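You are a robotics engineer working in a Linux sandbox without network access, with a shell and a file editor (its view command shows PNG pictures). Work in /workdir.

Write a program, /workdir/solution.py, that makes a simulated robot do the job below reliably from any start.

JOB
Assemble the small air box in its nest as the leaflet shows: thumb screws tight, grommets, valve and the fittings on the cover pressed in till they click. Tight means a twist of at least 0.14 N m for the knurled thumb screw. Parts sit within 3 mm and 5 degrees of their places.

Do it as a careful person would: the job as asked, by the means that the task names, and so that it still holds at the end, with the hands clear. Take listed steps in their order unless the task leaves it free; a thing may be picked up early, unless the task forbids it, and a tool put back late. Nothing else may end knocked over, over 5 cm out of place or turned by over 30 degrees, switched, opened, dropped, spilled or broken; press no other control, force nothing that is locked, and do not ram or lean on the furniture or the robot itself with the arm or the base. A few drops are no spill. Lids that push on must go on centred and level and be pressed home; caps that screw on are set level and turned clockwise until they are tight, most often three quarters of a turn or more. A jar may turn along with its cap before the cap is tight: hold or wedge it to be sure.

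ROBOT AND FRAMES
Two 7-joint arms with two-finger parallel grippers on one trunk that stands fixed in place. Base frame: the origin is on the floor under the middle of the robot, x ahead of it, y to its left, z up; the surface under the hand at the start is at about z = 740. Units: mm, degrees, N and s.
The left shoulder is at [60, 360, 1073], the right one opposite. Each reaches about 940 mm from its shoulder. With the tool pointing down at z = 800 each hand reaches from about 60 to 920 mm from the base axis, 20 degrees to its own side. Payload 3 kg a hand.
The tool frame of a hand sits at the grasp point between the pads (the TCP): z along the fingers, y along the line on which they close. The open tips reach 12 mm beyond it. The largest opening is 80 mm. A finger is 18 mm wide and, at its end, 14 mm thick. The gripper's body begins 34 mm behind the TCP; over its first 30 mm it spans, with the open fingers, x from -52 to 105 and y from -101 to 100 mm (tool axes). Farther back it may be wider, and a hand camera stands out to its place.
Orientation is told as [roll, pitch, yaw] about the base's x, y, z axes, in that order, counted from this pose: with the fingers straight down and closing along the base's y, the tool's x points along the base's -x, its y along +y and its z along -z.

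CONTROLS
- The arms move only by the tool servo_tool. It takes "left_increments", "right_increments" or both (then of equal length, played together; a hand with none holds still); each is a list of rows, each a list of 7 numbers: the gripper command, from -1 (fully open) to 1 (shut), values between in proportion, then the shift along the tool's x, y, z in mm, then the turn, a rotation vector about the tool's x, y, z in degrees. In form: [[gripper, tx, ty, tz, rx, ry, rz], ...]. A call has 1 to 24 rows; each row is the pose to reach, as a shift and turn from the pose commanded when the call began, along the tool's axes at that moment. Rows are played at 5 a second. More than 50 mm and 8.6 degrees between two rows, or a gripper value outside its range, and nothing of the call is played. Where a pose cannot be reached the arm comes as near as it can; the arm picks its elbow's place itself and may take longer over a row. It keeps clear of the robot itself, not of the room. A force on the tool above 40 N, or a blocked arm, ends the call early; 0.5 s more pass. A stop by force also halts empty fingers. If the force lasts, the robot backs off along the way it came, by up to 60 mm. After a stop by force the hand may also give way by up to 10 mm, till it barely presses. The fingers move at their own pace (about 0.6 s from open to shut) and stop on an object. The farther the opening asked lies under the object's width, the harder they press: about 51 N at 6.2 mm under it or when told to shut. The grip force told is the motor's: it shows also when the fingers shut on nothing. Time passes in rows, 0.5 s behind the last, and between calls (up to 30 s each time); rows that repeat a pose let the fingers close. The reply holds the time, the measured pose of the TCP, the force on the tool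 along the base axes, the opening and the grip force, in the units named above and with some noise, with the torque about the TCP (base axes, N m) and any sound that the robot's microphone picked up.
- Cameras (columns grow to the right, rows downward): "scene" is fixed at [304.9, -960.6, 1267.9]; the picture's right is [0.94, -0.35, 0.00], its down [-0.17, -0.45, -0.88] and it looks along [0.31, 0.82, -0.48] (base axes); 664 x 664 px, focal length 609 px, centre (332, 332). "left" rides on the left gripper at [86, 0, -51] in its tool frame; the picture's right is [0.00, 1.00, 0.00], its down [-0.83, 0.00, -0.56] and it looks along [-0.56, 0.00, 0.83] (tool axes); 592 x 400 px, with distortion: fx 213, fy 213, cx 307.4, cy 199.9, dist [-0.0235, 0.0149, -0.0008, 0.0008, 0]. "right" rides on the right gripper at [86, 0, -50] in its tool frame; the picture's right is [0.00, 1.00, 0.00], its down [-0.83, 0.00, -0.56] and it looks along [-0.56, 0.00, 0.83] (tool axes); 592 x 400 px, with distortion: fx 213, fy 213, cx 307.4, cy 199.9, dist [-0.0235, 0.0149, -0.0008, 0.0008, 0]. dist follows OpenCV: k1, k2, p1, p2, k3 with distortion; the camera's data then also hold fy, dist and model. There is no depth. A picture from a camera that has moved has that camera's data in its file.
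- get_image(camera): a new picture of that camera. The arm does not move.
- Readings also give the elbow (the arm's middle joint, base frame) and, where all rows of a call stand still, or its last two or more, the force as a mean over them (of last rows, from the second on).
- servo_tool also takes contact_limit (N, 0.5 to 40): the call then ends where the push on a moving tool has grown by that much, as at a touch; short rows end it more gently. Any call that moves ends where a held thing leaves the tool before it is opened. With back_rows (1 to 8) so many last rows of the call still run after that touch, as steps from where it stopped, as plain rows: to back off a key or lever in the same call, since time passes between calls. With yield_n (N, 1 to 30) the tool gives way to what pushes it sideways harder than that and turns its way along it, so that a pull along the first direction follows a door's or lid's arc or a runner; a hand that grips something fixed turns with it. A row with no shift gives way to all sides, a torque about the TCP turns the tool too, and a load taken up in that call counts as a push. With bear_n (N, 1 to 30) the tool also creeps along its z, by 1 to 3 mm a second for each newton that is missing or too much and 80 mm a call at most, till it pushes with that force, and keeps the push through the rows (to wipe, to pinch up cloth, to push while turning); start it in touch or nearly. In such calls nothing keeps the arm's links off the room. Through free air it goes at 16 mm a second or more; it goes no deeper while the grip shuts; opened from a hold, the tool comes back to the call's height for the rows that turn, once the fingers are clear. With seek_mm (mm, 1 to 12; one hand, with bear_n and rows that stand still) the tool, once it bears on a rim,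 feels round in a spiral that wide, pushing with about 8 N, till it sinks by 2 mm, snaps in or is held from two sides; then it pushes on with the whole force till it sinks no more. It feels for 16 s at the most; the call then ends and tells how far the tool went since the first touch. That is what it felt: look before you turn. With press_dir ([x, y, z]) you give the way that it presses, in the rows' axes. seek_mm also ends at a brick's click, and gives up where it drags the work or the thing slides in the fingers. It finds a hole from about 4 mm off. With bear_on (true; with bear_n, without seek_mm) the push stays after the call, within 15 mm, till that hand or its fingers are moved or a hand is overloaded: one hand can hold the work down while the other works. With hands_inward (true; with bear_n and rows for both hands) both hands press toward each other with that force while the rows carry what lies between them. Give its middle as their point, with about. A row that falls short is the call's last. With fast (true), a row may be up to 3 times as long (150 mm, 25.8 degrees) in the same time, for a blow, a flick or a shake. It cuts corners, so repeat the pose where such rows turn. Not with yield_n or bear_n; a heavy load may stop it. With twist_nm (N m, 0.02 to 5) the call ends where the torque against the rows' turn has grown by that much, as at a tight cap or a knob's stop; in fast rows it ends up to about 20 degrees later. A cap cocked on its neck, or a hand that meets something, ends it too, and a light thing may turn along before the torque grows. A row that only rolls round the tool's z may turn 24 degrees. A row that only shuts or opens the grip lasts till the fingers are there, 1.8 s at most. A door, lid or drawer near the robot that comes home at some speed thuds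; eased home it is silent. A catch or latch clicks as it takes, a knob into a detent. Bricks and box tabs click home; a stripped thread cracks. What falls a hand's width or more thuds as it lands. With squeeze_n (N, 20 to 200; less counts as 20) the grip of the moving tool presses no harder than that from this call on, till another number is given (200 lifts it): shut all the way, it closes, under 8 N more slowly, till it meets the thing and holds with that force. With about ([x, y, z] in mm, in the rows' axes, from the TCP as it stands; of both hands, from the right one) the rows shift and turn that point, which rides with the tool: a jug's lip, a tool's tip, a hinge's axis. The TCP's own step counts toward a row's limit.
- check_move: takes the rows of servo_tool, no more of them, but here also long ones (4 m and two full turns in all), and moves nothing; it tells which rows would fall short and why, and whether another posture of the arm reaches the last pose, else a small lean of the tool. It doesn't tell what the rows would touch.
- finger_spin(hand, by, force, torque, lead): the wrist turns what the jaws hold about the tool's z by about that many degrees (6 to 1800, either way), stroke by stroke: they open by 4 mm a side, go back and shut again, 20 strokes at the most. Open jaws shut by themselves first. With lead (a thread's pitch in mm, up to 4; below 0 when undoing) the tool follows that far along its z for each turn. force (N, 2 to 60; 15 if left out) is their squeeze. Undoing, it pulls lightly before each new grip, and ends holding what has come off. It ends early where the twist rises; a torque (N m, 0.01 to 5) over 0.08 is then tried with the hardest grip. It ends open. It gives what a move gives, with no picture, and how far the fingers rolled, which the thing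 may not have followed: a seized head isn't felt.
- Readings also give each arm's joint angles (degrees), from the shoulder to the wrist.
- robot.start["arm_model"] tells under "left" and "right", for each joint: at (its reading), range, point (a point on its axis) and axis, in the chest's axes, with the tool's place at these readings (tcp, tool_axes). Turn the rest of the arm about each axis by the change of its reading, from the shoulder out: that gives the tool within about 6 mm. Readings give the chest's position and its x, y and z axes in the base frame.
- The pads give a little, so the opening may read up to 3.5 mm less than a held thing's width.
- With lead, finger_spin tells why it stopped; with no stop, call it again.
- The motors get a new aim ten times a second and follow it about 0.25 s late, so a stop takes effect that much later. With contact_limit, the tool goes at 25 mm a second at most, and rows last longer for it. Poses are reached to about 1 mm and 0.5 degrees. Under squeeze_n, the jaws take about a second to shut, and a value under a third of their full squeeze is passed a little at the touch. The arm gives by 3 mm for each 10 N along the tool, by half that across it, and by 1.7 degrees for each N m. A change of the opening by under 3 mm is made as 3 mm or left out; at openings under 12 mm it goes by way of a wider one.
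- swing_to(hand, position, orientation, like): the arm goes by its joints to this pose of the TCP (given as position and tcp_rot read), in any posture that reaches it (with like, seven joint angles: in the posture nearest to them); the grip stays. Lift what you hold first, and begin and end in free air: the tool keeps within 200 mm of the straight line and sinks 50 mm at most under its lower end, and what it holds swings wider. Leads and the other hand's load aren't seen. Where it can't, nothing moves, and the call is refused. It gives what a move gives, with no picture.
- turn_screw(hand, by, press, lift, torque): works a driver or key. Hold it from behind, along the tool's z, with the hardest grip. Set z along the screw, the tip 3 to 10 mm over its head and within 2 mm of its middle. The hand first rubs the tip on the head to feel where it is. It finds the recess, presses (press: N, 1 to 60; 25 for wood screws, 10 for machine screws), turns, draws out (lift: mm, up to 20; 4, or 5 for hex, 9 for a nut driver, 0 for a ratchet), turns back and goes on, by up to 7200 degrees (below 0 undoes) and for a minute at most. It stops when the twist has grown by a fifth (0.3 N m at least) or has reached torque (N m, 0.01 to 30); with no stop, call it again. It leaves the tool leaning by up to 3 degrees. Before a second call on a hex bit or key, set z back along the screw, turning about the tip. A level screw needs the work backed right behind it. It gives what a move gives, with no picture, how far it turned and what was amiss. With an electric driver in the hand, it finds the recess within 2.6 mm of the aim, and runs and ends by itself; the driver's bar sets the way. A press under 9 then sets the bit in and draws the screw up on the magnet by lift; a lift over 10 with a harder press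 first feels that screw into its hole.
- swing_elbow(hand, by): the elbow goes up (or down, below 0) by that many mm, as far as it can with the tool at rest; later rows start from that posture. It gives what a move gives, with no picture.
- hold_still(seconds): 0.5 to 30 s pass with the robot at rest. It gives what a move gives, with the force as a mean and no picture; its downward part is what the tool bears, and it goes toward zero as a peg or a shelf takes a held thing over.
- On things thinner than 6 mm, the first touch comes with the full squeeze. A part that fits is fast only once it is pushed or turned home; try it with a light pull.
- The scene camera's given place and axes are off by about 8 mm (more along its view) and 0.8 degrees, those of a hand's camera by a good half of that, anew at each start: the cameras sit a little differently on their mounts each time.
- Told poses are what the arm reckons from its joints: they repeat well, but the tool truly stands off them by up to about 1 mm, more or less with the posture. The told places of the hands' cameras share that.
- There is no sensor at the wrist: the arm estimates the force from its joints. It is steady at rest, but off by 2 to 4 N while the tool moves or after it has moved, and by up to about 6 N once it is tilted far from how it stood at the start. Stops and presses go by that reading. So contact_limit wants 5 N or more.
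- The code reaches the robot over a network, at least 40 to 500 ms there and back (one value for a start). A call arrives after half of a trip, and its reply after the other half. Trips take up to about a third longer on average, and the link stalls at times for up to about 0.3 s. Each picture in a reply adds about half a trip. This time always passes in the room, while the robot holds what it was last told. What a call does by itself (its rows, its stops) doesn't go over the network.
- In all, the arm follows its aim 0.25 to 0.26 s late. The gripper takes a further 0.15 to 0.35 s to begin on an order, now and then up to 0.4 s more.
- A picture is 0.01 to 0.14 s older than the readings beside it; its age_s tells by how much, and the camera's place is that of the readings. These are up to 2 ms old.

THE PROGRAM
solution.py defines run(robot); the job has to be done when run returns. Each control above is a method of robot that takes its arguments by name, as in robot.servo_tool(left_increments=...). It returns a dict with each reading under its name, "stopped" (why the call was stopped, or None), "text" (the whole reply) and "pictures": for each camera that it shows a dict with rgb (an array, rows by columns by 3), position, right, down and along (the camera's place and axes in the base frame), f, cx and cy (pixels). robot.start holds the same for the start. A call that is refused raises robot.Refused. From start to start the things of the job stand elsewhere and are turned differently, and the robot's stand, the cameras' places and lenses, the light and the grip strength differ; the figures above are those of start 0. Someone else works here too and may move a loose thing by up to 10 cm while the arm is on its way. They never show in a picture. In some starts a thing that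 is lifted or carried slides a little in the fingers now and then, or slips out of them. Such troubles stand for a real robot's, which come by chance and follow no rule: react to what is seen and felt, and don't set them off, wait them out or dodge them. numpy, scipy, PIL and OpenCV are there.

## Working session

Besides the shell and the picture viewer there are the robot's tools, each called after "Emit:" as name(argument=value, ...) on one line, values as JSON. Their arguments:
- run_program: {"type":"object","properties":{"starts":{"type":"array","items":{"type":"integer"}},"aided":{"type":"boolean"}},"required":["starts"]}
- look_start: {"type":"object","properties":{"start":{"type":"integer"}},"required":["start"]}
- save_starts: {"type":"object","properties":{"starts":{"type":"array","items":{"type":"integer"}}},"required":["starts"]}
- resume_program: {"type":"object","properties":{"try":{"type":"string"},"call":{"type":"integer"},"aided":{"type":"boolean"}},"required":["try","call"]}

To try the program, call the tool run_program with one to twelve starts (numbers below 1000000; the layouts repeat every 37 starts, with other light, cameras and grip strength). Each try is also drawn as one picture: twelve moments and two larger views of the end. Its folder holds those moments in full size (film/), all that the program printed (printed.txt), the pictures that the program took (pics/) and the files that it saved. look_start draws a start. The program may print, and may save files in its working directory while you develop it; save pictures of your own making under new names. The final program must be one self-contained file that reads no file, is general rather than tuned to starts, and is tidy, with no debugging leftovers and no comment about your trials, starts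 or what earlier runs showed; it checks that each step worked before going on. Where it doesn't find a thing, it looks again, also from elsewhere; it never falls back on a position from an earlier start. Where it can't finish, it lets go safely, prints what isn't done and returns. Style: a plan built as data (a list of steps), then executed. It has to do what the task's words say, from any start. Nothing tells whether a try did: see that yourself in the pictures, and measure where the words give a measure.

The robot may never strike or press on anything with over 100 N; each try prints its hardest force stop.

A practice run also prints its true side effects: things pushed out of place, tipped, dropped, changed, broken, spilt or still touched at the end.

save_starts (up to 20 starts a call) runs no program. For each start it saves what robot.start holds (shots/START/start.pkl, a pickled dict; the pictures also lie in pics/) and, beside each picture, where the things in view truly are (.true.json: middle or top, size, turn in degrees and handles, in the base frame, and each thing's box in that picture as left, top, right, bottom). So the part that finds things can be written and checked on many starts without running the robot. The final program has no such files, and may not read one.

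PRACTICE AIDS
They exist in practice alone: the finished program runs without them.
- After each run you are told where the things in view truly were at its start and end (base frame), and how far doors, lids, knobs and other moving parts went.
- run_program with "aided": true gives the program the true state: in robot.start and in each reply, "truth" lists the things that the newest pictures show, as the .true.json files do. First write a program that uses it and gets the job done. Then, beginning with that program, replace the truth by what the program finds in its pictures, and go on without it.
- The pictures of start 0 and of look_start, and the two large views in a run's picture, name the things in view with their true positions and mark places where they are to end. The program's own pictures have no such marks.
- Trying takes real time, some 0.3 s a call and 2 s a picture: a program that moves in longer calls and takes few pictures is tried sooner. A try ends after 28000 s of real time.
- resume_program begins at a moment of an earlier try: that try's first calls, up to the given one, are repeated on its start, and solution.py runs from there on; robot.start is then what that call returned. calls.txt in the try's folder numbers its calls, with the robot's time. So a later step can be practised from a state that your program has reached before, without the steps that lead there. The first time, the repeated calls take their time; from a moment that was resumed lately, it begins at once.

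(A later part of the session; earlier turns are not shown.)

```bash
cd /workdir && cat src/50_find*
```

```text
# ------------------------------------------------------------- finding things

# A colour: red, green and blue as shares of the largest, their tolerance, and the range of the largest.
COLOURS = {
    "blue": ((0.36, 0.54, 1), 0.27, 0.0, 2.0),
    "black": ((1, 1, 1), 0.3, 0.0, 0.68),
    "orange": ((1, 0.5, 0.3), 0.22, 0.2, 2.0),
    "red": ((1, 0.33, 0.28), 0.24, 0.15, 2.0),
    "yellow": ((1, 0.78, 0.36), 0.27, 0.15, 2.0),
    "green": ((0.35, 1, 0.5), 0.38, 0.1, 2.0),
    "rubber": ((0.95, 0.95, 1), 0.3, 0.0, 0.72),
    "grey": ((0.93, 0.95, 1), 0.36, 0.0, 2.0),
}
BENCH = (260, 1040, -680, 680)      # where things may lie: the least and greatest x and y


def has_colour(colours, name):
    hue, tolerance, darkest, lightest = COLOURS[name]
    r, g, b = np.moveaxis(colours, -1, 0)
    value = np.maximum(np.maximum(r, g), b)
    miss = sum(((channel + 0.05) / (value + 0.05) - share) ** 2 for channel, share in zip((r, g, b), hue))
    return (miss < tolerance ** 2) & (value >= darkest) & (value <= lightest)


def lattice(box, heights, step):
    return np.stack(np.meshgrid(np.arange(box[0], box[1], step), np.arange(box[2], box[3], step), heights,
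                                indexing="ij"), -1).astype("f4")


def vote(views, points, test):
    """For each point, the share of the views near it in which test(view, pixels) gives 1; -1 abstains."""
    shape, points = points.shape[:-1], points.reshape(-1, 3)
    yes, asked = np.zeros(len(points)), np.full(len(points), 0.25)
    for view in views:
        distance = np.linalg.norm(points - view.eye.astype("f4"), axis=1)
        i = np.flatnonzero(distance < 380)
        uv = view.project(points[i])
        shown = sample(view.free, uv, cv2.INTER_NEAREST) > 0
        i, answers = i[shown], test(view, uv[shown])
        yes[i] += (answers > 0) * (200 / distance[i]) ** 2
        asked[i] += (answers >= 0) * (200 / distance[i]) ** 2
    return (yes / asked).reshape(shape)


def peaks(values, size, least):
    """The indices of the local maxima, the highest first."""
    at = np.argwhere((values == ndimage.maximum_filter(values, size)) & (values > least))
    return at[np.argsort(-values[tuple(at.T)])]


def nearest_views(thing, views, count=6, others=()):
    """The views that show a thing best."""
    def worth(view):
        points = skin[view.shows(skin)]
        for other in others:
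            points = points[~other.hides(points, view.eye)]
        return (len(points) / len(skin)) ** 0.5 / np.linalg.norm(view.eye - thing.middle)

    skin = thing.skin[::len(thing.shape.skin) // 40]
    worths = {view: worth(view) for view in views if np.linalg.norm(view.eye - thing.middle) < 420}
    return [v for v in sorted(worths, key=worths.get, reverse=True)[:count] if worths[v] > 0.3 * max(worths.values())]


LARGE = {"housing": ("black", 50), "cover": ("black", 10), "grid": ("black", 5), "filter": ("orange", 20)}


def flat_guesses(kind, views, box=BENCH, step=3.5):
    """Poses at which a large thing, flat on the table, would cover a patch of its colour."""
    colour, height = LARGE[kind]
    shape, points = SHAPES[kind], lattice(box, [TABLE + height], step)
    seen = vote(views, points, lambda view, uv: has_colour(view.colours(uv), colour))[..., 0].astype("f4")
    half, yaws, match = int(shape.radius / step) + 5, np.arange(0, 180, 4.0), []
    for yaw in yaws:
        cells = np.round(shape.skin[shape.skin_colours == ""] @ turn(Z, yaw).T / step).astype(int) + half
        inside = np.zeros((2 * half + 1,) * 2, "u1")
        inside[cells[:, 0], cells[:, 1]] = 1
        around = cv2.dilate(inside, np.ones((7, 7), "u1")) - inside
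        match.append(cv2.filter2D(seen, -1, inside / inside.sum() - around / around.sum(), borderType=cv2.BORDER_CONSTANT))
    return [flat(*points[i, j, 0, :2], TABLE, yaws[np.argmax([m[i, j] for m in match])] + flip)
            for i, j in peaks(np.max(match, 0), 21, 0.05)[:4] for flip in (0, 180)]


def find_large(kind, views, others):
    guesses = [Thing(kind, SHAPES[kind], pose) for pose in flat_guesses(kind, views)]
    return max((fit(t, nearest_views(t, views, 4), others, (9, 7, 5, 4, 3, 2), RESTING) for t in guesses),
               key=lambda t: t.score, default=None)


def find_station(views):
    """The housing in its nest and the trays behind it. The cameras' mounts are corrected on them."""
    def blue_behind(pose):
        return vote(views, place(pose, SHAPES["trays"].skin[::9]), lambda v, uv: has_colour(v.colours(uv), "blue")).mean()

    pose = max(flat_guesses("housing", views), key=blue_behind, default=np.eye(4))
    station = [Thing(kind, SHAPES[kind], pose) for kind in ("housing", "trays")]
    if blue_behind(pose) < 0.4:
        return station
    near = [v for v in views if np.linalg.norm(station[1].skin[::9] - v.eye, axis=1).min() < 270
            or np.linalg.norm(station[0].middle - v.eye) < 270]
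    calibrate(station, near)
    return [fit(t, nearest_views(t, near, 8), station, (2, 1.5), RESTING) for t in station]


SMALL = {"cap": "red", "valve": "red", "bung": "yellow", "bush": "yellow", "elbow": "green", "straightener": "grey",
         "grommet": "rubber", "screw": "grey", "baffle": "grey", "sensor": "grey"}
LIKELY, SURE = 0.3, {"grommet": 0.58, "screw": 0.42, "sensor": 0.4}       # scores at which a part is believed, and beyond doubt
NOT_ROUND = ("baffle", "elbow", "sensor")
LYING = {"screw": (75, 90), "bush": (80, 90)}       # the tilts at which a part rests on its side, if not only at 90


def covered(view, things, colour=None):
    """Where the things' pieces (those of one colour, if given) lie in the picture."""
    mask = np.zeros(view.rgb.shape[:2], "u1")
    for thing in things:
        for piece in (p for p in thing.shape.solids if colour is None or (p.colour or "") == colour):
            points = place(thing.pose, piece.wire)
            ahead = (points - view.eye) @ view.pose[:3, 2] > 5
            if ahead.any():
                cv2.fillConvexPoly(mask, cv2.convexHull(np.round(view.project(points[ahead])).astype("i4")), 1)
    return mask


def strange(view, known):
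    """1 where the picture shows neither the bare table nor a known thing, 0 where it does, -1 where it can't tell."""
    def morph(mask, how, size):
        return cv2.morphologyEx(mask.astype("u1"), how, cv2.getStructuringElement(cv2.MORPH_ELLIPSE, (size, size))) > 0

    colours, edges = view.colours(), view.edges()
    blue, bright = has_colour(colours, "blue"), ~has_colour(colours, "grey")
    trays = covered(view, [t for t in known if t.kind == "trays"])
    plain = covered(view, [t for t in known if t.kind in ("housing", "cover", "grid", "scenery")], "")
    rest = covered(view, [t for t in known if t.kind not in ("trays", "housing", "cover", "grid", "scenery")]) \
        | covered(view, known, "card")
    sharp = (np.hypot(edges[..., 0], edges[..., 1]) > 0.035) & ~morph(trays | plain | rest, cv2.MORPH_DILATE, 9)
    dark = has_colour(colours, "rubber") & morph(sharp, cv2.MORPH_DILATE, 11)
    odd = np.where(trays, ~blue, bright | dark | morph(sharp, cv2.MORPH_CLOSE, 11))
    odd = morph(odd & ~(blue & morph(trays, cv2.MORPH_DILATE, 7)), cv2.MORPH_OPEN, 5)
    hidden = morph(plain, cv2.MORPH_DILATE, 3) & ~(bright & odd) | morph(rest, cv2.MORPH_DILATE, 5)
    return np.where(hidden, -1, odd).astype("i2")


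def spots(kind, points, weights):
    """The middles of the places where the weights gather, the fullest first."""
    reach, weights = min(SHAPES[kind].radius, 40), weights.copy()
    cells = ((points[:, :2] - points[:, :2].min(0, initial=1e9)) / 3 + 0.5).astype(int)
    while weights.sum() > 1:
        mass = np.zeros(cells.max(0) + 1, "f4")
        np.maximum.at(mass, tuple(cells.T), weights)
        mass = cv2.GaussianBlur(mass, (0, 0), reach / 9, borderType=cv2.BORDER_CONSTANT)[tuple(cells.T)]
        if mass.max() < 0.04:
            return
        middle = points[np.argmax(mass)]
        share = weights * (1 - np.sum((points - middle)[:, :2] ** 2, 1) / reach ** 2).clip(1e-9)
        yield share @ points / share.sum()
        weights[np.linalg.norm((points - middle)[:, :2], axis=1) < 0.7 * reach] = 0


def sphere(count):
    k = np.arange(count) + 0.5
    return turn(Z, 137.508 * k) @ turn(Y, np.degrees(np.arccos(1 - 2 * k / count)))


@functools.cache
def turns_of(kind):
    """Ways in which a part may lie, the upright one first, and the weights of its edges as seen from all round."""
    shape, yaws = SHAPES[kind], turn(Z, np.arange(0, 360, 6 if kind == "baffle" else 22.5))
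    if kind == "baffle":
        turns = np.concatenate([yaws[:30], yaws @ turn(Y, 80)])
    elif kind in NOT_ROUND:
        turns = np.concatenate([yaws, (sphere(44)[:, None] @ yaws).reshape(-1, 3, 3)])
    else:
        tilts = (10, 20) if kind in ("cap", "straightener") else LYING.get(kind, [90])
        turns = np.concatenate([[np.eye(3), turn(Y, 180)], sphere(70), *(turn(Z, np.arange(0, 360, 12)) @ turn(Y, a) for a in tilts)])
    eyes = sphere(200)[:, :, 2]
    weights = np.zeros((len(eyes), len(shape.points)), "f4")
    for row, eye in zip(weights, eyes):
        i, silhouette = shape.outline(shape.middle + 200 * eye)
        row[i] = shape.lengths[i] * np.where(silhouette, 1.0, 0.6)
    return turns, eyes, weights


def guesses_near(kind, centre, floor, views):
    """Poses near a point, between the table and a floor, that put a part's edges on the views' edges; the best first."""
    shape, (turns, eyes, table) = SHAPES[kind], turns_of(kind)
    wide, middle = 3 * round(min(0.45 * shape.radius, 18) / 3), shape.skin.mean(0)
    offsets = (shape.points - middle) @ np.swapaxes(turns, 1, 2)
    tangents = shape.tangents @ np.swapaxes(turns, 1, 2)
    bottom = floor - 21 if floor > TABLE + 21 else TABLE - 2
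    shifts = lattice((-wide, wide + 1) * 2, np.arange(bottom + 5, floor + 30, 3) - centre[2], 3).reshape(-1, 3)
    lowest = centre[2] + shifts[:, 2] + offsets[..., 2].min(1)[:, None]
    possible = (lowest > bottom) & (lowest < floor + 3)
    shifts, possible = shifts[possible.any(0)], possible[:, possible.any(0)]
    hits, total = np.zeros(possible.shape, "f4"), np.full((len(turns), 1), 15.0)
    for view in views:
        weights = table[np.argmax((view.eye - centre) @ turns @ eyes.T, axis=1)]
        h, i = np.nonzero(weights)
        uv = view.project(centre + offsets[h, i])
        along = view.project(centre + offsets[h, i] + 0.1 * tangents[h, i]) - uv
        slant = np.round(np.arctan2(along[:, 0], -along[:, 1]) * 8 / np.pi).astype(int) % 8
        moves = np.round(view.project(centre + shifts) - view.project(centre)).astype(int)
        low, high = np.floor(uv.min(0)) + moves.min(0), np.ceil(uv.max(0)) + moves.max(0) + 1
        if (high - low).max() > 500:
            continue
        contrast = view.edges(np.dstack(np.meshgrid(*map(np.arange, low, high))))
        size = np.hypot(contrast[..., :1], contrast[..., 1:])
        contrast = cv2.GaussianBlur(contrast * size / (size ** 2 + FAINT ** 2), (0, 0), 0.9)
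        strength = contrast @ np.array([(np.cos(a), np.sin(a)) for a in np.arange(8) * np.pi / 4], "f4").T
        strides = 8 * np.array([1, strength.shape[1]])
        cells, cell = np.unique(np.round(uv - low).astype(int) @ strides + slant, return_inverse=True)
        moves, move = np.unique(moves @ strides, return_inverse=True)
        template = sparse.csr_matrix((weights[h, i], (h, cell)), (len(turns), len(cells)))
        hits += (template @ np.maximum(strength, 0.5 * strength).take(cells[:, None] + moves))[:, move]
        total += weights.sum(1, keepdims=True)
    merits, guesses = possible * hits / total, []
    worth = merits.max(1) * total[:, 0] ** 0.2
    while len(guesses) < 5 and worth.max() > 0:
        h = np.argmax(worth * (turns[:, 2, 2] > 0.999) if not guesses else worth)
        guesses.append(Thing(kind, shape, frame(centre + shifts[np.argmax(merits[h])] - turns[h] @ middle, turns[h]), merits[h].max()))
        worth[(angle(turns[:, :, 2], turns[h, :, 2]) < 25) & ((kind not in NOT_ROUND) | (angle(turns[:, :, 0], turns[h, :, 0]) < 25))] = 0
    return [t for t in guesses if t.score > max(0.7 * merits.max(), 0.1)]


def guesses_in_holes(kind, centre, others):
    """The part standing in a hole near a point, as deep as it goes."""
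    shape = SHAPES[kind]
    for other, hole in ((t, h) for t in others if t.kind == "trays" for h in t.shape.holes):
        at = hole.high.mean(0)
        if np.linalg.norm((place(other.pose, at) - centre)[:2]) < 0.5 * shape.radius + 5:
            for yaw in (0, 90, 180, 270) if kind in NOT_ROUND else (0,):
                poses = (flat(*at[:2], z, yaw) for z in np.arange(2, at[2] - 4))
                for pose in itertools.islice((T for T in poses if not other.shape.blocks(place(T, shape.skin), 0.5).any()), 1):
                    yield Thing(kind, shape, other.pose @ pose)


def judged(thing, views, others, relief):
    """The thing, its score lowered if little of it shows, if its colour is wrong, or if it couldn't lie so."""
    right = seen = 0
    for view in views:
        points, normals = thing.skin[::3], thing.shape.skin_normals[::3] @ thing.pose[:3, :3].T
        keep = (np.sum(normals * unit(view.eye - points), 1) > 0.3) & view.shows(points)
        for other in others:
            keep[keep] = ~other.hides(points[keep], view.eye)
        colours, own = view.colours(view.project(points[keep])), thing.shape.skin_colours[::3][keep]
        right += np.where(own == "blue", has_colour(colours, "blue"), has_colour(colours, SMALL[thing.kind])).sum()
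        seen += keep.sum()
    sunk = np.any([thing.skin[:, 2] < TABLE - 2.5] + [o.shape.blocks(place(inverse(o.pose), thing.skin), 2) for o in others], 0)
    afloat = np.min(thing.skin[:, 2] - relief.at(thing.skin, 2))
    colour, shown = right / (seen + 1), seen / max(len(views), 1) / len(thing.shape.skin[::3])
    thing.score *= min(1, colour / 0.65) * min(1, shown / 0.16) ** 0.5 * np.exp(-8 * sunk.mean() - max(afloat - 3, 0) / 15)
    return thing


def at_rest(thing, views, others, relief):
    """The thing in a nearby pose in which it could rest on a level floor, if the views bear that out."""
    axis, found = thing.pose[:3, 2], [thing]
    for lean in (a for a in (0, 180, *LYING.get(thing.kind, [90])) if abs(a - tilt(thing.pose)) < 18):
        across = unit(np.cross(Z, axis + 1e-6 * X))
        rest = thing.at(twisted(thing.pose, turn(across, lean - tilt(thing.pose)), thing.middle))
        drop = np.min(rest.skin[:, 2] - relief.at(rest.skin))
        for aside in (0, -3, 3) if thing.kind in LYING and 0 < lean < 180 else (0,):
            guess = rest.at(shifted(rest.pose, aside * across - drop * Z * (abs(drop) < 4)))
            found.append(judged(fit(guess, views, others, (3, 2, 2, 1.5), RESTING if abs(drop) < 4 else LEVEL),
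                                views, others, relief))
    return max(found, key=lambda t: t.score * (0.88 if t is thing else 1))


def best_near(kind, centre, views, known, relief):
    """A part's best pose near a point."""
    probe = Thing(kind, SHAPES[kind], frame(centre - SHAPES[kind].middle + 6 * Z))
    others = [t for t in known if np.linalg.norm(t.middle - centre) < t.shape.radius + 50]
    views = nearest_views(probe, views, 6, others)
    guesses = guesses_near(kind, centre, min(relief.at(centre, 12), centre[2] + 8), views[:4])
    found = [fit(t, views, others, (4, 3, 2, 1.5)) for t in guesses] \
        + [fit(t, views, others, (2, 1.5), LEVEL) for t in guesses_in_holes(kind, centre, others)]
    best = max((judged(t, views, others, relief) for t in found), key=lambda t: t.score, default=probe)
    return at_rest(best, views, others, relief) if best.score > 0.2 else best


def find_small(wanted, views, known, box, refuted=()):
    """The small parts in a region, but for the refuted ones; wanted tells how many of each kind there are at most."""
    def mark(view, uv):
        return sample(marks[view], uv, cv2.INTER_NEAREST)

    def coloured(view, uv):
        return np.where(mark(view, uv) > 0, has_colour(view.colours(uv), SMALL[kind]), mark(view, uv))

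    relief, points = Relief(known), lattice(box, [7, 13, 20, 45], 3.0)
    points[..., 2] += relief.at(points) * (1, 1, 1, 0) + (0, 0, 0, TABLE)      # the last is for a screw on its tip
    points = points[(points[..., 2] > relief.at(points)) & (Relief(t for t in known if t.kind == "scenery").at(points) == TABLE)]
    marks, found = {view: strange(view, known) for view in views}, []
    points = points[vote(views, points, mark) > 0.3]
    for kind in (k for k in SMALL if wanted.get(k)):
        tries = wanted[kind] + (8 if kind in ("sensor", "baffle", "elbow") else 20)
        guesses, best = [], []
        for centre in itertools.islice(spots(kind, points, vote(views, points, coloured) ** 3 * np.where(points[:, 2] == TABLE + 45, 3 * (kind == "screw"), 1)), tries):
            guesses.append(best_near(kind, centre, views, known + found, relief))
            best = []
            for thing in sorted(guesses, key=lambda t: -t.score):
                if thing.score > LIKELY and all(np.linalg.norm(t.middle - thing.middle) > 11 for t in found + best + [t for t in refuted if t.kind == kind]):
                    best.append(thing)
            if sum(t.score > SURE.get(kind, 0.5) for t in best) >= wanted[kind]:
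                break
        for thing in best[:wanted[kind]]:
            found.append(thing)
            points = points[thing.shape.depth(place(inverse(thing.pose), points)) < -7]
    return found
```

```bash
cd /workdir && cat src/60_plan* src/65_bench*
```

```text
# ------------------------------------------------------------ planning grasps

@dataclass(frozen=True)
class Grip:
    """Two faces of a part: their middle, the part's axis that joins them, their distance and half their length."""
    middle: tuple
    axis: str
    width: float
    half: float
    price: float = 0.0


@dataclass(frozen=True)
class Handling:
    """How a kind of part is gripped and set down."""
    grips: tuple
    symmetry: int = 24      # how many turns about its axis look alike
    rests: tuple = (0, 90)  # the tilts at which it may be set down on the table
    squeeze: float = 30
    soft: bool = False
    large: bool = False


def waist(z0, z1, width, price=0.0):
    return Grip((0, 0, (z0 + z1) / 2), "y", width, (z1 - z0) / 2, price)


def ends(height, half):
    return Grip((0, 0, height / 2), "z", height, half, 0.8)


HANDLING = {
    "grommet": Handling((waist(10.1, 18, 21.6), waist(0, 10, 13, 0.8), ends(18, 6)), soft=True),
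    "bush": Handling((waist(17.1, 25, 13.4), waist(2, 14, 7.2, 0.8), ends(25, 3.5)), rests=(80,)),
    "valve": Handling((waist(8, 18, 15.5), waist(0, 8, 9.2, 0.8), ends(18, 4.5)), soft=True),
    "baffle": Handling((Grip((0, 0, 17.8), "x", 11.5, 4.2), *(Grip((0, s * 32, 16), "x", 2.5, 5, 1.5) for s in SIGNS)), 2, (0,)),
    "grid": Handling((waist(1, 9, 10.7), *(Grip((s * 42, 0, 5), "y", 10.7, 4, 1.5) for s in SIGNS)), 2, (0,), 40, large=True),
    "filter": Handling((waist(23.5, 36, 10.5),), 2, (0,), 40, large=True),
    "cover": Handling((Grip((*TUBE, 48), "x", 44, 9),), 1, (0,), 50, large=True),
    "screw": Handling((waist(32.6, 43, 21.3), waist(16.5, 27, 11, 0.8), ends(43, 2.4)), rests=(75,), squeeze=40),
    "bung": Handling((waist(11, 21, 15.7), waist(0, 7, 10.5, 0.8), ends(21, 5))),
    "elbow": Handling((waist(13, 27, 15.7), Grip((9, 0, 21.9), "x", 33.7, 5), ends(30.5, 5)), 1, (90,), 40),
    "sensor": Handling((waist(11.1, 24.1, 18.1), Grip((7, 0, 18.8), "x", 40, 4.3), ends(24.1, 4.3)), 1, (90,), 40),
    "straightener": Handling((waist(14, 26, 11.9), waist(0, 13.5, 39.2, 0.8)), rests=(0,)),
    "cap": Handling((waist(12.8, 26.2, 41.3), waist(2, 12, 55.1, 1.5)), rests=(0,)),
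}
OPENINGS = ((14, 0), (8, 0.4), (4.5, 1.5))      # how much wider than the part the jaws may open, and at what price

# Turns of the hand off its grasp (about the tool's axes), with prices.
SQUARE = [((0, 0, 0), 0)]
LEANING = SQUARE + [((0, s * 8, 0), 0.6) for s in SIGNS]        # a part that is set down so falls upright by itself
ASKEW = [((x, 0, z), (x * x + z * z) / 200) for x in (0, -11, 11, -22, 22) for z in (0, -12, 12, -24, 24)]


@functools.cache
def grasps_of(kind):
    """The ways to grip a part: tool poses in its frame, widths, and prices for how poorly the pads lie on it."""
    handling, found = HANDLING[kind], []
    for grip in handling.grips:
        closing, boxes = {"x": turn(Z, 90), "y": np.eye(3), "z": turn(X, 90)}[grip.axis], finger_boxes(grip.width + 1)
        skin = SHAPES[kind].skin - grip.middle
        skin = skin[(abs(skin @ closing[:, 1]) > grip.width / 2) & (np.linalg.norm(skin, axis=1) < 65)]
        leans = np.arange(-180, 180, 15 if grip.price else 7.5)
        leans = leans[abs(leans) < (5 if grip.axis == "z" and handling.symmetry > 2 else 25 if handling.large else 181)]
        flips = (0, 180) if handling.symmetry == 1 or grip.axis == "z" else (0,)
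        for flip, lean, x, z in itertools.product(flips, leans, (0, -2.5, 2.5, -5, 5), (5.5, 7.5, 9.5, 11.5)):
            R = closing @ turn(Z, flip) @ turn(Y, lean) @ DOWN
            line = np.linspace(-grip.half, grip.half, 21)[:, None] * (closing[:, 2] @ R) + (x, 0, z)
            on_pad = np.mean((abs(line[:, 0]) < 9) & (line[:, 2] < TIP))
            points = (skin @ R + (x, 0, z))[:, None]
            if on_pad * grip.half > 1.6 and not np.all((points > boxes[:, 0] - 0.3) & (points < boxes[:, 1] + 0.3), -1).any():
                found.append((frame(grip.middle - R @ (x, 0, z), R), grip.width,
                              grip.price + 3 * (1 - on_pad) ** 2 + 0.2 * (x / 5) ** 2 + 0.02 * z))
    return tuple(map(np.array, zip(*found)))


@dataclass(eq=False)
class Site:
    """Where a part is, or is to go, and for each arm and grasp the price, pose and opening with which it is held there."""
    thing: Thing
    grasps: tuple
    prices: np.ndarray
    tools: np.ndarray
    openings: np.ndarray


def site(thing, arms, relief, sore=(), slack=SQUARE, choice=None):
    """Works out a site for a choice of grasps, or for all. Tool poses near the sore ones cost more."""
    choice = choice or grasps_of(thing.kind)
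    (grasps, widths, _), symmetry, pose = choice, HANDLING[thing.kind].symmetry, thing.pose
    if symmetry > 2:
        level = (Y if abs(tilt(pose) - 90) > 82 else np.cross(Z, pose[:3, 2])) @ pose[:3, :3]
        pose = pose @ flat(0, 0, 0, np.degrees(np.arctan2(-level[0], level[1])))
    held = (pose @ frame(R=turn(Z, np.arange(symmetry) * 360 / symmetry)))[:, None] @ grasps
    k, held, relief = np.nonzero(held[..., 2, 2] < 0)[1], held[held[..., 2, 2] < 0], relief.near(thing.middle, [thing])
    found = Site(thing, choice, np.full((len(arms), len(grasps)), np.inf), np.zeros((len(arms), len(grasps), 4, 4)),
                 np.zeros((len(arms), len(grasps))))
    for off, price in slack:
        tools = held @ nudged(np.eye(4), np.r_[0, 0, 0, off], 8 * Z)
        lean, roll = angle(tools[:, :3, 2], -Z), abs(angle(tools[:, :3, 1], Z) - 90)
        i = np.flatnonzero((lean < 84) & (roll < 40))
        i = i[relief.spare(tools[i], BODY[::11], 0) > 0]
        reach = np.array([arm.chain.solve(tools[i])[1] for arm in arms])
        i, reach = i[reach.max(0) > 0], reach[:, reach.max(0) > 0]
        tools, fingers, openings = tools[i], np.full(len(i), np.inf), np.zeros(len(i))
        body = price + 0.6 * (lean[i] / 45) ** 2 + (roll[i] / 22) ** 2 + relief.crowding(tools, BODY, BODY_GRADES)
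        for width, (wider, extra) in itertools.product(set(widths), OPENINGS):
            j, opening = np.flatnonzero((widths[k[i]] == width) & (body < np.inf) & (fingers > extra)), max(width + wider, 12)
            tried = extra + relief.crowding(tools[j], finger_points(opening), FINGER_GRADES)
            j, tried = j[tried < fingers[j]], tried[tried < fingers[j]]
            fingers[j], openings[j] = tried, opening
        for tool in sore:
            body += 3 * np.all(abs(tools - tool)[:, :3] < (0.3, 0.3, 0.3, 20), (1, 2))
        for a, room in enumerate(reach):
            prices = np.where(room > 0, body + fingers + 1.5 * (1 - room / 15).clip(0) ** 2, np.inf)
            j = np.argsort(prices)
            j = j[np.unique(k[i][j], return_index=True)[1]]
            j = j[prices[j] < found.prices[a, k[i][j]]]
            found.prices[a, k[i][j]], found.tools[a, k[i][j]], found.openings[a, k[i][j]] = prices[j], tools[j], openings[j]
    return found


@dataclass(eq=False)
class Move:
    """A part carried from one site to another with one grasp."""
    start: Site
    end: Site

    def __post_init__(self):
        prices = self.start.prices + self.end.prices + self.start.grasps[2]
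        self.arm, k = np.unravel_index(np.argmin(prices), prices.shape)
        self.price, self.grasp, self.width = prices[self.arm, k], self.start.grasps[0][k], self.start.grasps[1][k]
        self.take, self.opening, self.give = self.start.tools[self.arm, k], self.start.openings[self.arm, k], self.end.tools[self.arm, k]


def free_spots(kind, arms, relief, box, count=3):
    """Places on the table with much room around them, in easy reach of both arms if there are such."""
    points = lattice(box, [TABLE], 20).reshape(-1, 3).astype(float)
    room = np.sum([relief.at(points, within) == TABLE for within in range(20, 141, 20)], 0) * 20.0
    reach = np.array([arm.chain.solve(frame(points + 20 * Z, DOWN))[1] for arm in arms]).clip(-20, 20)
    worth = np.where(room > SHAPES[kind].radius + 10, room + 2 * reach.sum(0), -np.inf)
    for _ in range(count):
        if worth.max() > -np.inf:
            yield points[np.argmax(worth)]
            worth[np.linalg.norm(points - points[np.argmax(worth)], axis=1) < 110] = -np.inf


def resting(kind, spot):
    """The poses in which a part may be set down on a spot."""
    shape, handling = SHAPES[kind], HANDLING[kind]
    for lean in handling.rests:
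        yaws = [0] if handling.symmetry > 2 and not lean else range(0, 360, 30)
        for yaw, side in itertools.product(yaws, SIGNS[:1 + (handling.symmetry == 1 and lean > 0)]):
            R = turn(Z, yaw) @ turn(X, side * lean)
            yield Thing(kind, shape, frame(spot - R @ shape.middle * (1, 1, 0) - Z * np.min(shape.skin @ R[2]), R))


def cheapest_way(starts, ends, stops=(), toll=2.0):
    """The cheapest chain of moves from one of the starts to one of the ends, by way of stops at a toll each."""
    def price(way):
        return sum(move.price + toll for move in way)

    ways, found = {start: [] for start in starts}, []
    for _ in range(3):
        found += [way + [Move(here, end)] for here, way in ways.items() for end in ends]
        ways = {stop: min((way + [Move(here, stop)] for here, way in ways.items()), key=price) for stop in stops}
    return min((way for way in found if price(way) < np.inf), key=price, default=None)

# ------------------------------------------------------------------ the bench

OPTICS = np.array([(0, 1, 0), (-0.83, 0, -0.56), (-0.56, 0, 0.83)])     # a hand camera's right, down and along
SIGHT = turn(Y, -20) @ Z        # the middle of what it sees beyond the fingers
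HAND = np.vstack([BODY[::3], finger_points(80)[::9], finger_points(12)[::9]])
HEADROOM = 66                   # hands and loads travel this far over the table at least, clear of anything not yet seen
FIXED = ("housing", "trays", "scenery")


def viewpoint(eye, yaw, lean):
    R = turn(Z, yaw) @ turn(Y, lean) @ DOWN
    return frame(eye - R @ CAMERA, R)


def around(point, reach):
    """The part of the bench within reach of a point."""
    return (max(point[0] - reach, BENCH[0]), min(point[0] + reach, BENCH[1]),
            max(point[1] - reach, BENCH[2]), min(point[1] + reach, BENCH[3]))


class Bench:
    """What is known of the things on the bench, and the means to get about among them and to look at them."""

    def __init__(self, robot, wanted):
        self.arms, self.wanted = [Arm(robot, side) for side in ("left", "right")], wanted
        self.things, self.fitted, self.refuted, self.last_seen = [], [], [], {}

    def the(self, kind):
        return next(t for t in self.things if t.kind == kind)

    def loose(self, kind=None):
        return [t for t in self.things if t.kind not in FIXED and t not in self.fitted and kind in (None, t.kind)]

    def missing(self, kind):
        return self.wanted[kind] - sum(t.kind == kind for t in self.things)

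    def beside(self, thing):
        return [t for t in self.things if t is not thing and np.linalg.norm(t.middle - thing.middle) < t.shape.radius + thing.shape.radius + 50]

    def relief(self, *without):
        return Relief(t for t in self.things if t not in without)

    def nearer_arm(self, point):
        return self.arms[int(point[1] < self.the("housing").pose[1, 3])]

    @staticmethod
    def clear(poses, points, relief):
        lowest = np.min(poses[:, 2, :3] @ points.T, 1) + poses[:, 2, 3]
        return (relief.spare(poses, points, 24) > 12) & (lowest > TABLE + HEADROOM)

    def go(self, arm, goal, opening=None):
        """Up, across at the lowest safe height, and down."""
        points, relief = np.vstack([HAND, arm.held.skin[::5]]) if arm.held else HAND, self.relief()
        detour = frame((450, (arm.pose[1, 3] + goal[1, 3]) / 2, 0), DOWN)
        for via, height in itertools.product(([], [detour]), np.arange(TABLE + HEADROOM, 1100, 15)):
            corners = [raised(T, max(height - T[2, 3], 0)) for T in (arm.pose, *via, goal)]
            across = corners[:1] + [T for pair in itertools.pairwise(corners) for T in arm.chain.sweep(*pair)]
            if self.clear(np.array(across), points, relief).all() and arm.chain.solve(np.array(across))[1][1:].min() > -1:
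                if corners[0][2, 3] > arm.pose[2, 3]:
                    arm.move(corners[0])
                arm.follow(across[1:] + (corners[-1:] + between(corners[-1], goal, 30) if height > goal[2, 3] else []), opening)
                return
        raise Setback(f"no way for the {arm.side} hand")

    def park(self, arm):
        if gap(arm.pose, arm.home)[0] > 20:
            self.go(arm, arm.home, 80)

    def travel(self, arm, goal, opening=None):
        """One arm works at a time: the other makes way first."""
        self.park(self.arms[arm is self.arms[0]])
        self.go(arm, goal, opening)

    def look_round(self, arm, points, distances, count, relief):
        """So many pictures that show the points well and from different sides."""
        cells = np.unique(np.round((points - points.mean(0))[:, :2] / (0.45 * distances[0])), axis=0, return_inverse=True)[1].ravel()
        aims = np.array([points[cells == k].mean(0) for k in range(cells.max() + 1)])
        R = (turn(Z, np.arange(0, 360, 30))[:, None] @ turn(Y, np.array([-25, -8, 10])) @ DOWN).reshape(-1, 3, 3)
        tools = np.concatenate([frame(aims[:, None] - R @ (CAMERA + d * SIGHT), R).reshape(-1, 4, 4) for d in distances])
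        tools = tools[(arm.chain.solve(tools)[1] > 8) & self.clear(tools, HAND, self.relief())]
        postures, points = arm.chain.solve(np.concatenate([tools, [arm.pose]]))[0], points.astype("f4")
        rays = points - (tools[:, None, :3, :3] @ CAMERA + tools[:, None, :3, 3]).astype("f4")
        right, down, along = np.moveaxis(rays @ (tools[:, :3, :3] @ OPTICS.T).astype("f4"), -1, 0)
        shown = (abs(right) < 1.05 * along) & (down > -0.8 * along) & (down < 0.22 * along)
        for share in (0.03, 0.06, 0.1, 0.15, 0.21, 0.28, 0.4):
            shown &= relief.at(points - share * rays) < points[:, 2] - share * rays[..., 2]
        worth, rays = shown * np.minimum(distances[0] / np.linalg.norm(rays, axis=-1), 1) ** 2, unit(rays)
        gains, chosen = worth / (1 + abs(postures[:-1] - postures[-1]).max(1, keepdims=True) / 500).astype("f4"), []
        while len(chosen) < count and gains.any():
            chosen.append(np.argmax(gains.sum(1)))
            gains *= 1 - worth[chosen[-1]] * (0.3 + 0.7 * np.sum(rays * rays[chosen[-1]], -1).clip(0) ** 6)
            gains[chosen[-1]] = 0
        views, here = [], -1
        while chosen:
            here = min(chosen, key=lambda c: max(gap(arm.pose, tools[c])[0] / 5, *abs(postures[c] - postures[here])))
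            chosen.remove(here)
            self.travel(arm, tools[here], 80)
            views.append(arm.look())
        return views

    def look_over(self, box, distance, count, arms):
        """Pictures of a region, each arm taking the part on its side."""
        relief, points = self.relief(), lattice(box, [8], distance / 6).reshape(-1, 3).astype(float)
        points = points[Relief([self.the("scenery")]).at(points, 10) == TABLE]
        points[:, 2] += relief.at(points)
        shares = [points[[len(arms) == 1 or self.nearer_arm(p) is arm for p in points]] for arm in arms]
        return [view for arm, share in zip(arms, shares) if len(share)
                for view in self.look_round(arm, share, (distance, 1.3 * distance), round(count * len(share) / len(points)), relief)]

    def survey(self):
        """Finds the nest, corrects the cameras on it, and finds the parts."""
        views, right = [], self.arms[1]
        for spread in (110, 260):
            for x, y in ((450, -spread), (580, -spread), (580, spread), (450, spread)):
                self.travel(right, viewpoint((x, y, TABLE + 220), 0, 15), 80)
                views.append(right.look())
            station = find_station(views)
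            if station[0].score > 0.2:
                break
        else:
            raise Setback("the housing is not to be seen")
        self.things = station + [Thing("scenery", SHAPES["scenery"], station[0].pose)]
        x, y = station[0].pose[:2, 3]
        box = (x - 290, x + 380, y - 590, y + 500)
        views += self.look_over(box, 225, 40, self.arms[::-1])
        calibrate(station, [v for v in views if np.linalg.norm(station[1].skin[::9] - v.eye, axis=1).min() < 270
                            or np.linalg.norm(station[0].middle - v.eye) < 270])
        self.the("scenery").pose = station[0].pose
        self.take_stock(views, box)

    def take_stock(self, views, box):
        """Looks in pictures of a region for the parts that are missing."""
        for kind in (k for k in LARGE if k in self.wanted and self.missing(k)):
            thing = find_large(kind, views, self.things)
            if thing and thing.score > LIKELY:
                self.things.append(thing)
        self.things += find_small({k: self.missing(k) for k in self.wanted if k in SMALL}, views, self.things, box, self.refuted)

    def measured(self, thing, views):
        """A loose thing as new pictures show it."""
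        others = self.beside(thing)
        views = nearest_views(thing, views, 4, others)
        if thing.kind in LARGE:
            return fit(thing, views, others, (9, 6, 4, 3, 2, 1.5))
        relief = self.relief(thing)
        again = judged(fit(thing, views, others), views, others, relief)
        return max(at_rest(again, views, others, relief), best_near(thing.kind, thing.skin.mean(0), views, others, relief),
                   key=lambda t: t.score)

    def forget(self, thing):
        self.things.remove(thing)
        self.last_seen[thing.kind] = thing.middle

    def examine(self, arm, thing):
        """Has a close look at a loose thing, and at what stands beside it."""
        distances = (150, 190, 240) if thing.shape.radius > 50 else (125, 155, 195, 250)
        views = self.look_round(arm, thing.skin[::len(thing.skin) // 30], distances, 3, self.relief(thing))
        for other in self.beside(thing):
            if other.kind != "scenery" and other not in self.fitted and nearest_views(other, views):
                self.refit(other, views)
        seen = self.measured(thing, views)
        if seen.score < LIKELY:
            self.forget(thing)
            self.refuted.append(thing)
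            raise Setback(f"the {thing.kind} is not where it was thought to be")
        thing.pose, thing.score = seen.pose, seen.score

    def refit(self, thing, views):
        """Corrects a thing's pose a little. What is fitted to the housing goes along with it."""
        seen = fit(thing, views, self.beside(thing), (4, 3, 2, 1.5), SLIDING, thing)
        if seen.score > LIKELY and gap(seen.pose, thing.pose)[0] < 4:
            motion = seen.pose @ inverse(thing.pose)
            for moved in [self.the("housing"), *self.fitted] if thing.kind == "housing" or thing in self.fitted else [thing]:
                moved.pose = motion @ moved.pose
        return seen.score

    def search(self, kind):
        """Looks for a part, first where one was last seen and then all over the bench, patch by patch."""
        origin = self.the("housing").middle
        last = self.last_seen.get(kind, origin)
        patches = sorted((origin + (x, y, 0) for x in (-180, 40, 260) for y in range(-520, 521, 260)), key=lambda p: np.linalg.norm(p - last))
        for middle in [last] * (kind in self.last_seen) + patches:
            box = around(middle, 150)
            views = self.look_over(box, 175, 8, [self.nearer_arm(middle)])
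            for thing in (t for t in self.loose() if np.all(abs(t.middle - middle)[:2] < 140)):
                if self.measured(thing, views).score < LIKELY:
                    self.forget(thing)
            self.take_stock(views, box)
            if self.loose(kind):
                return
        self.refuted.clear()
        raise Setback(f"no {kind} is to be seen")
```

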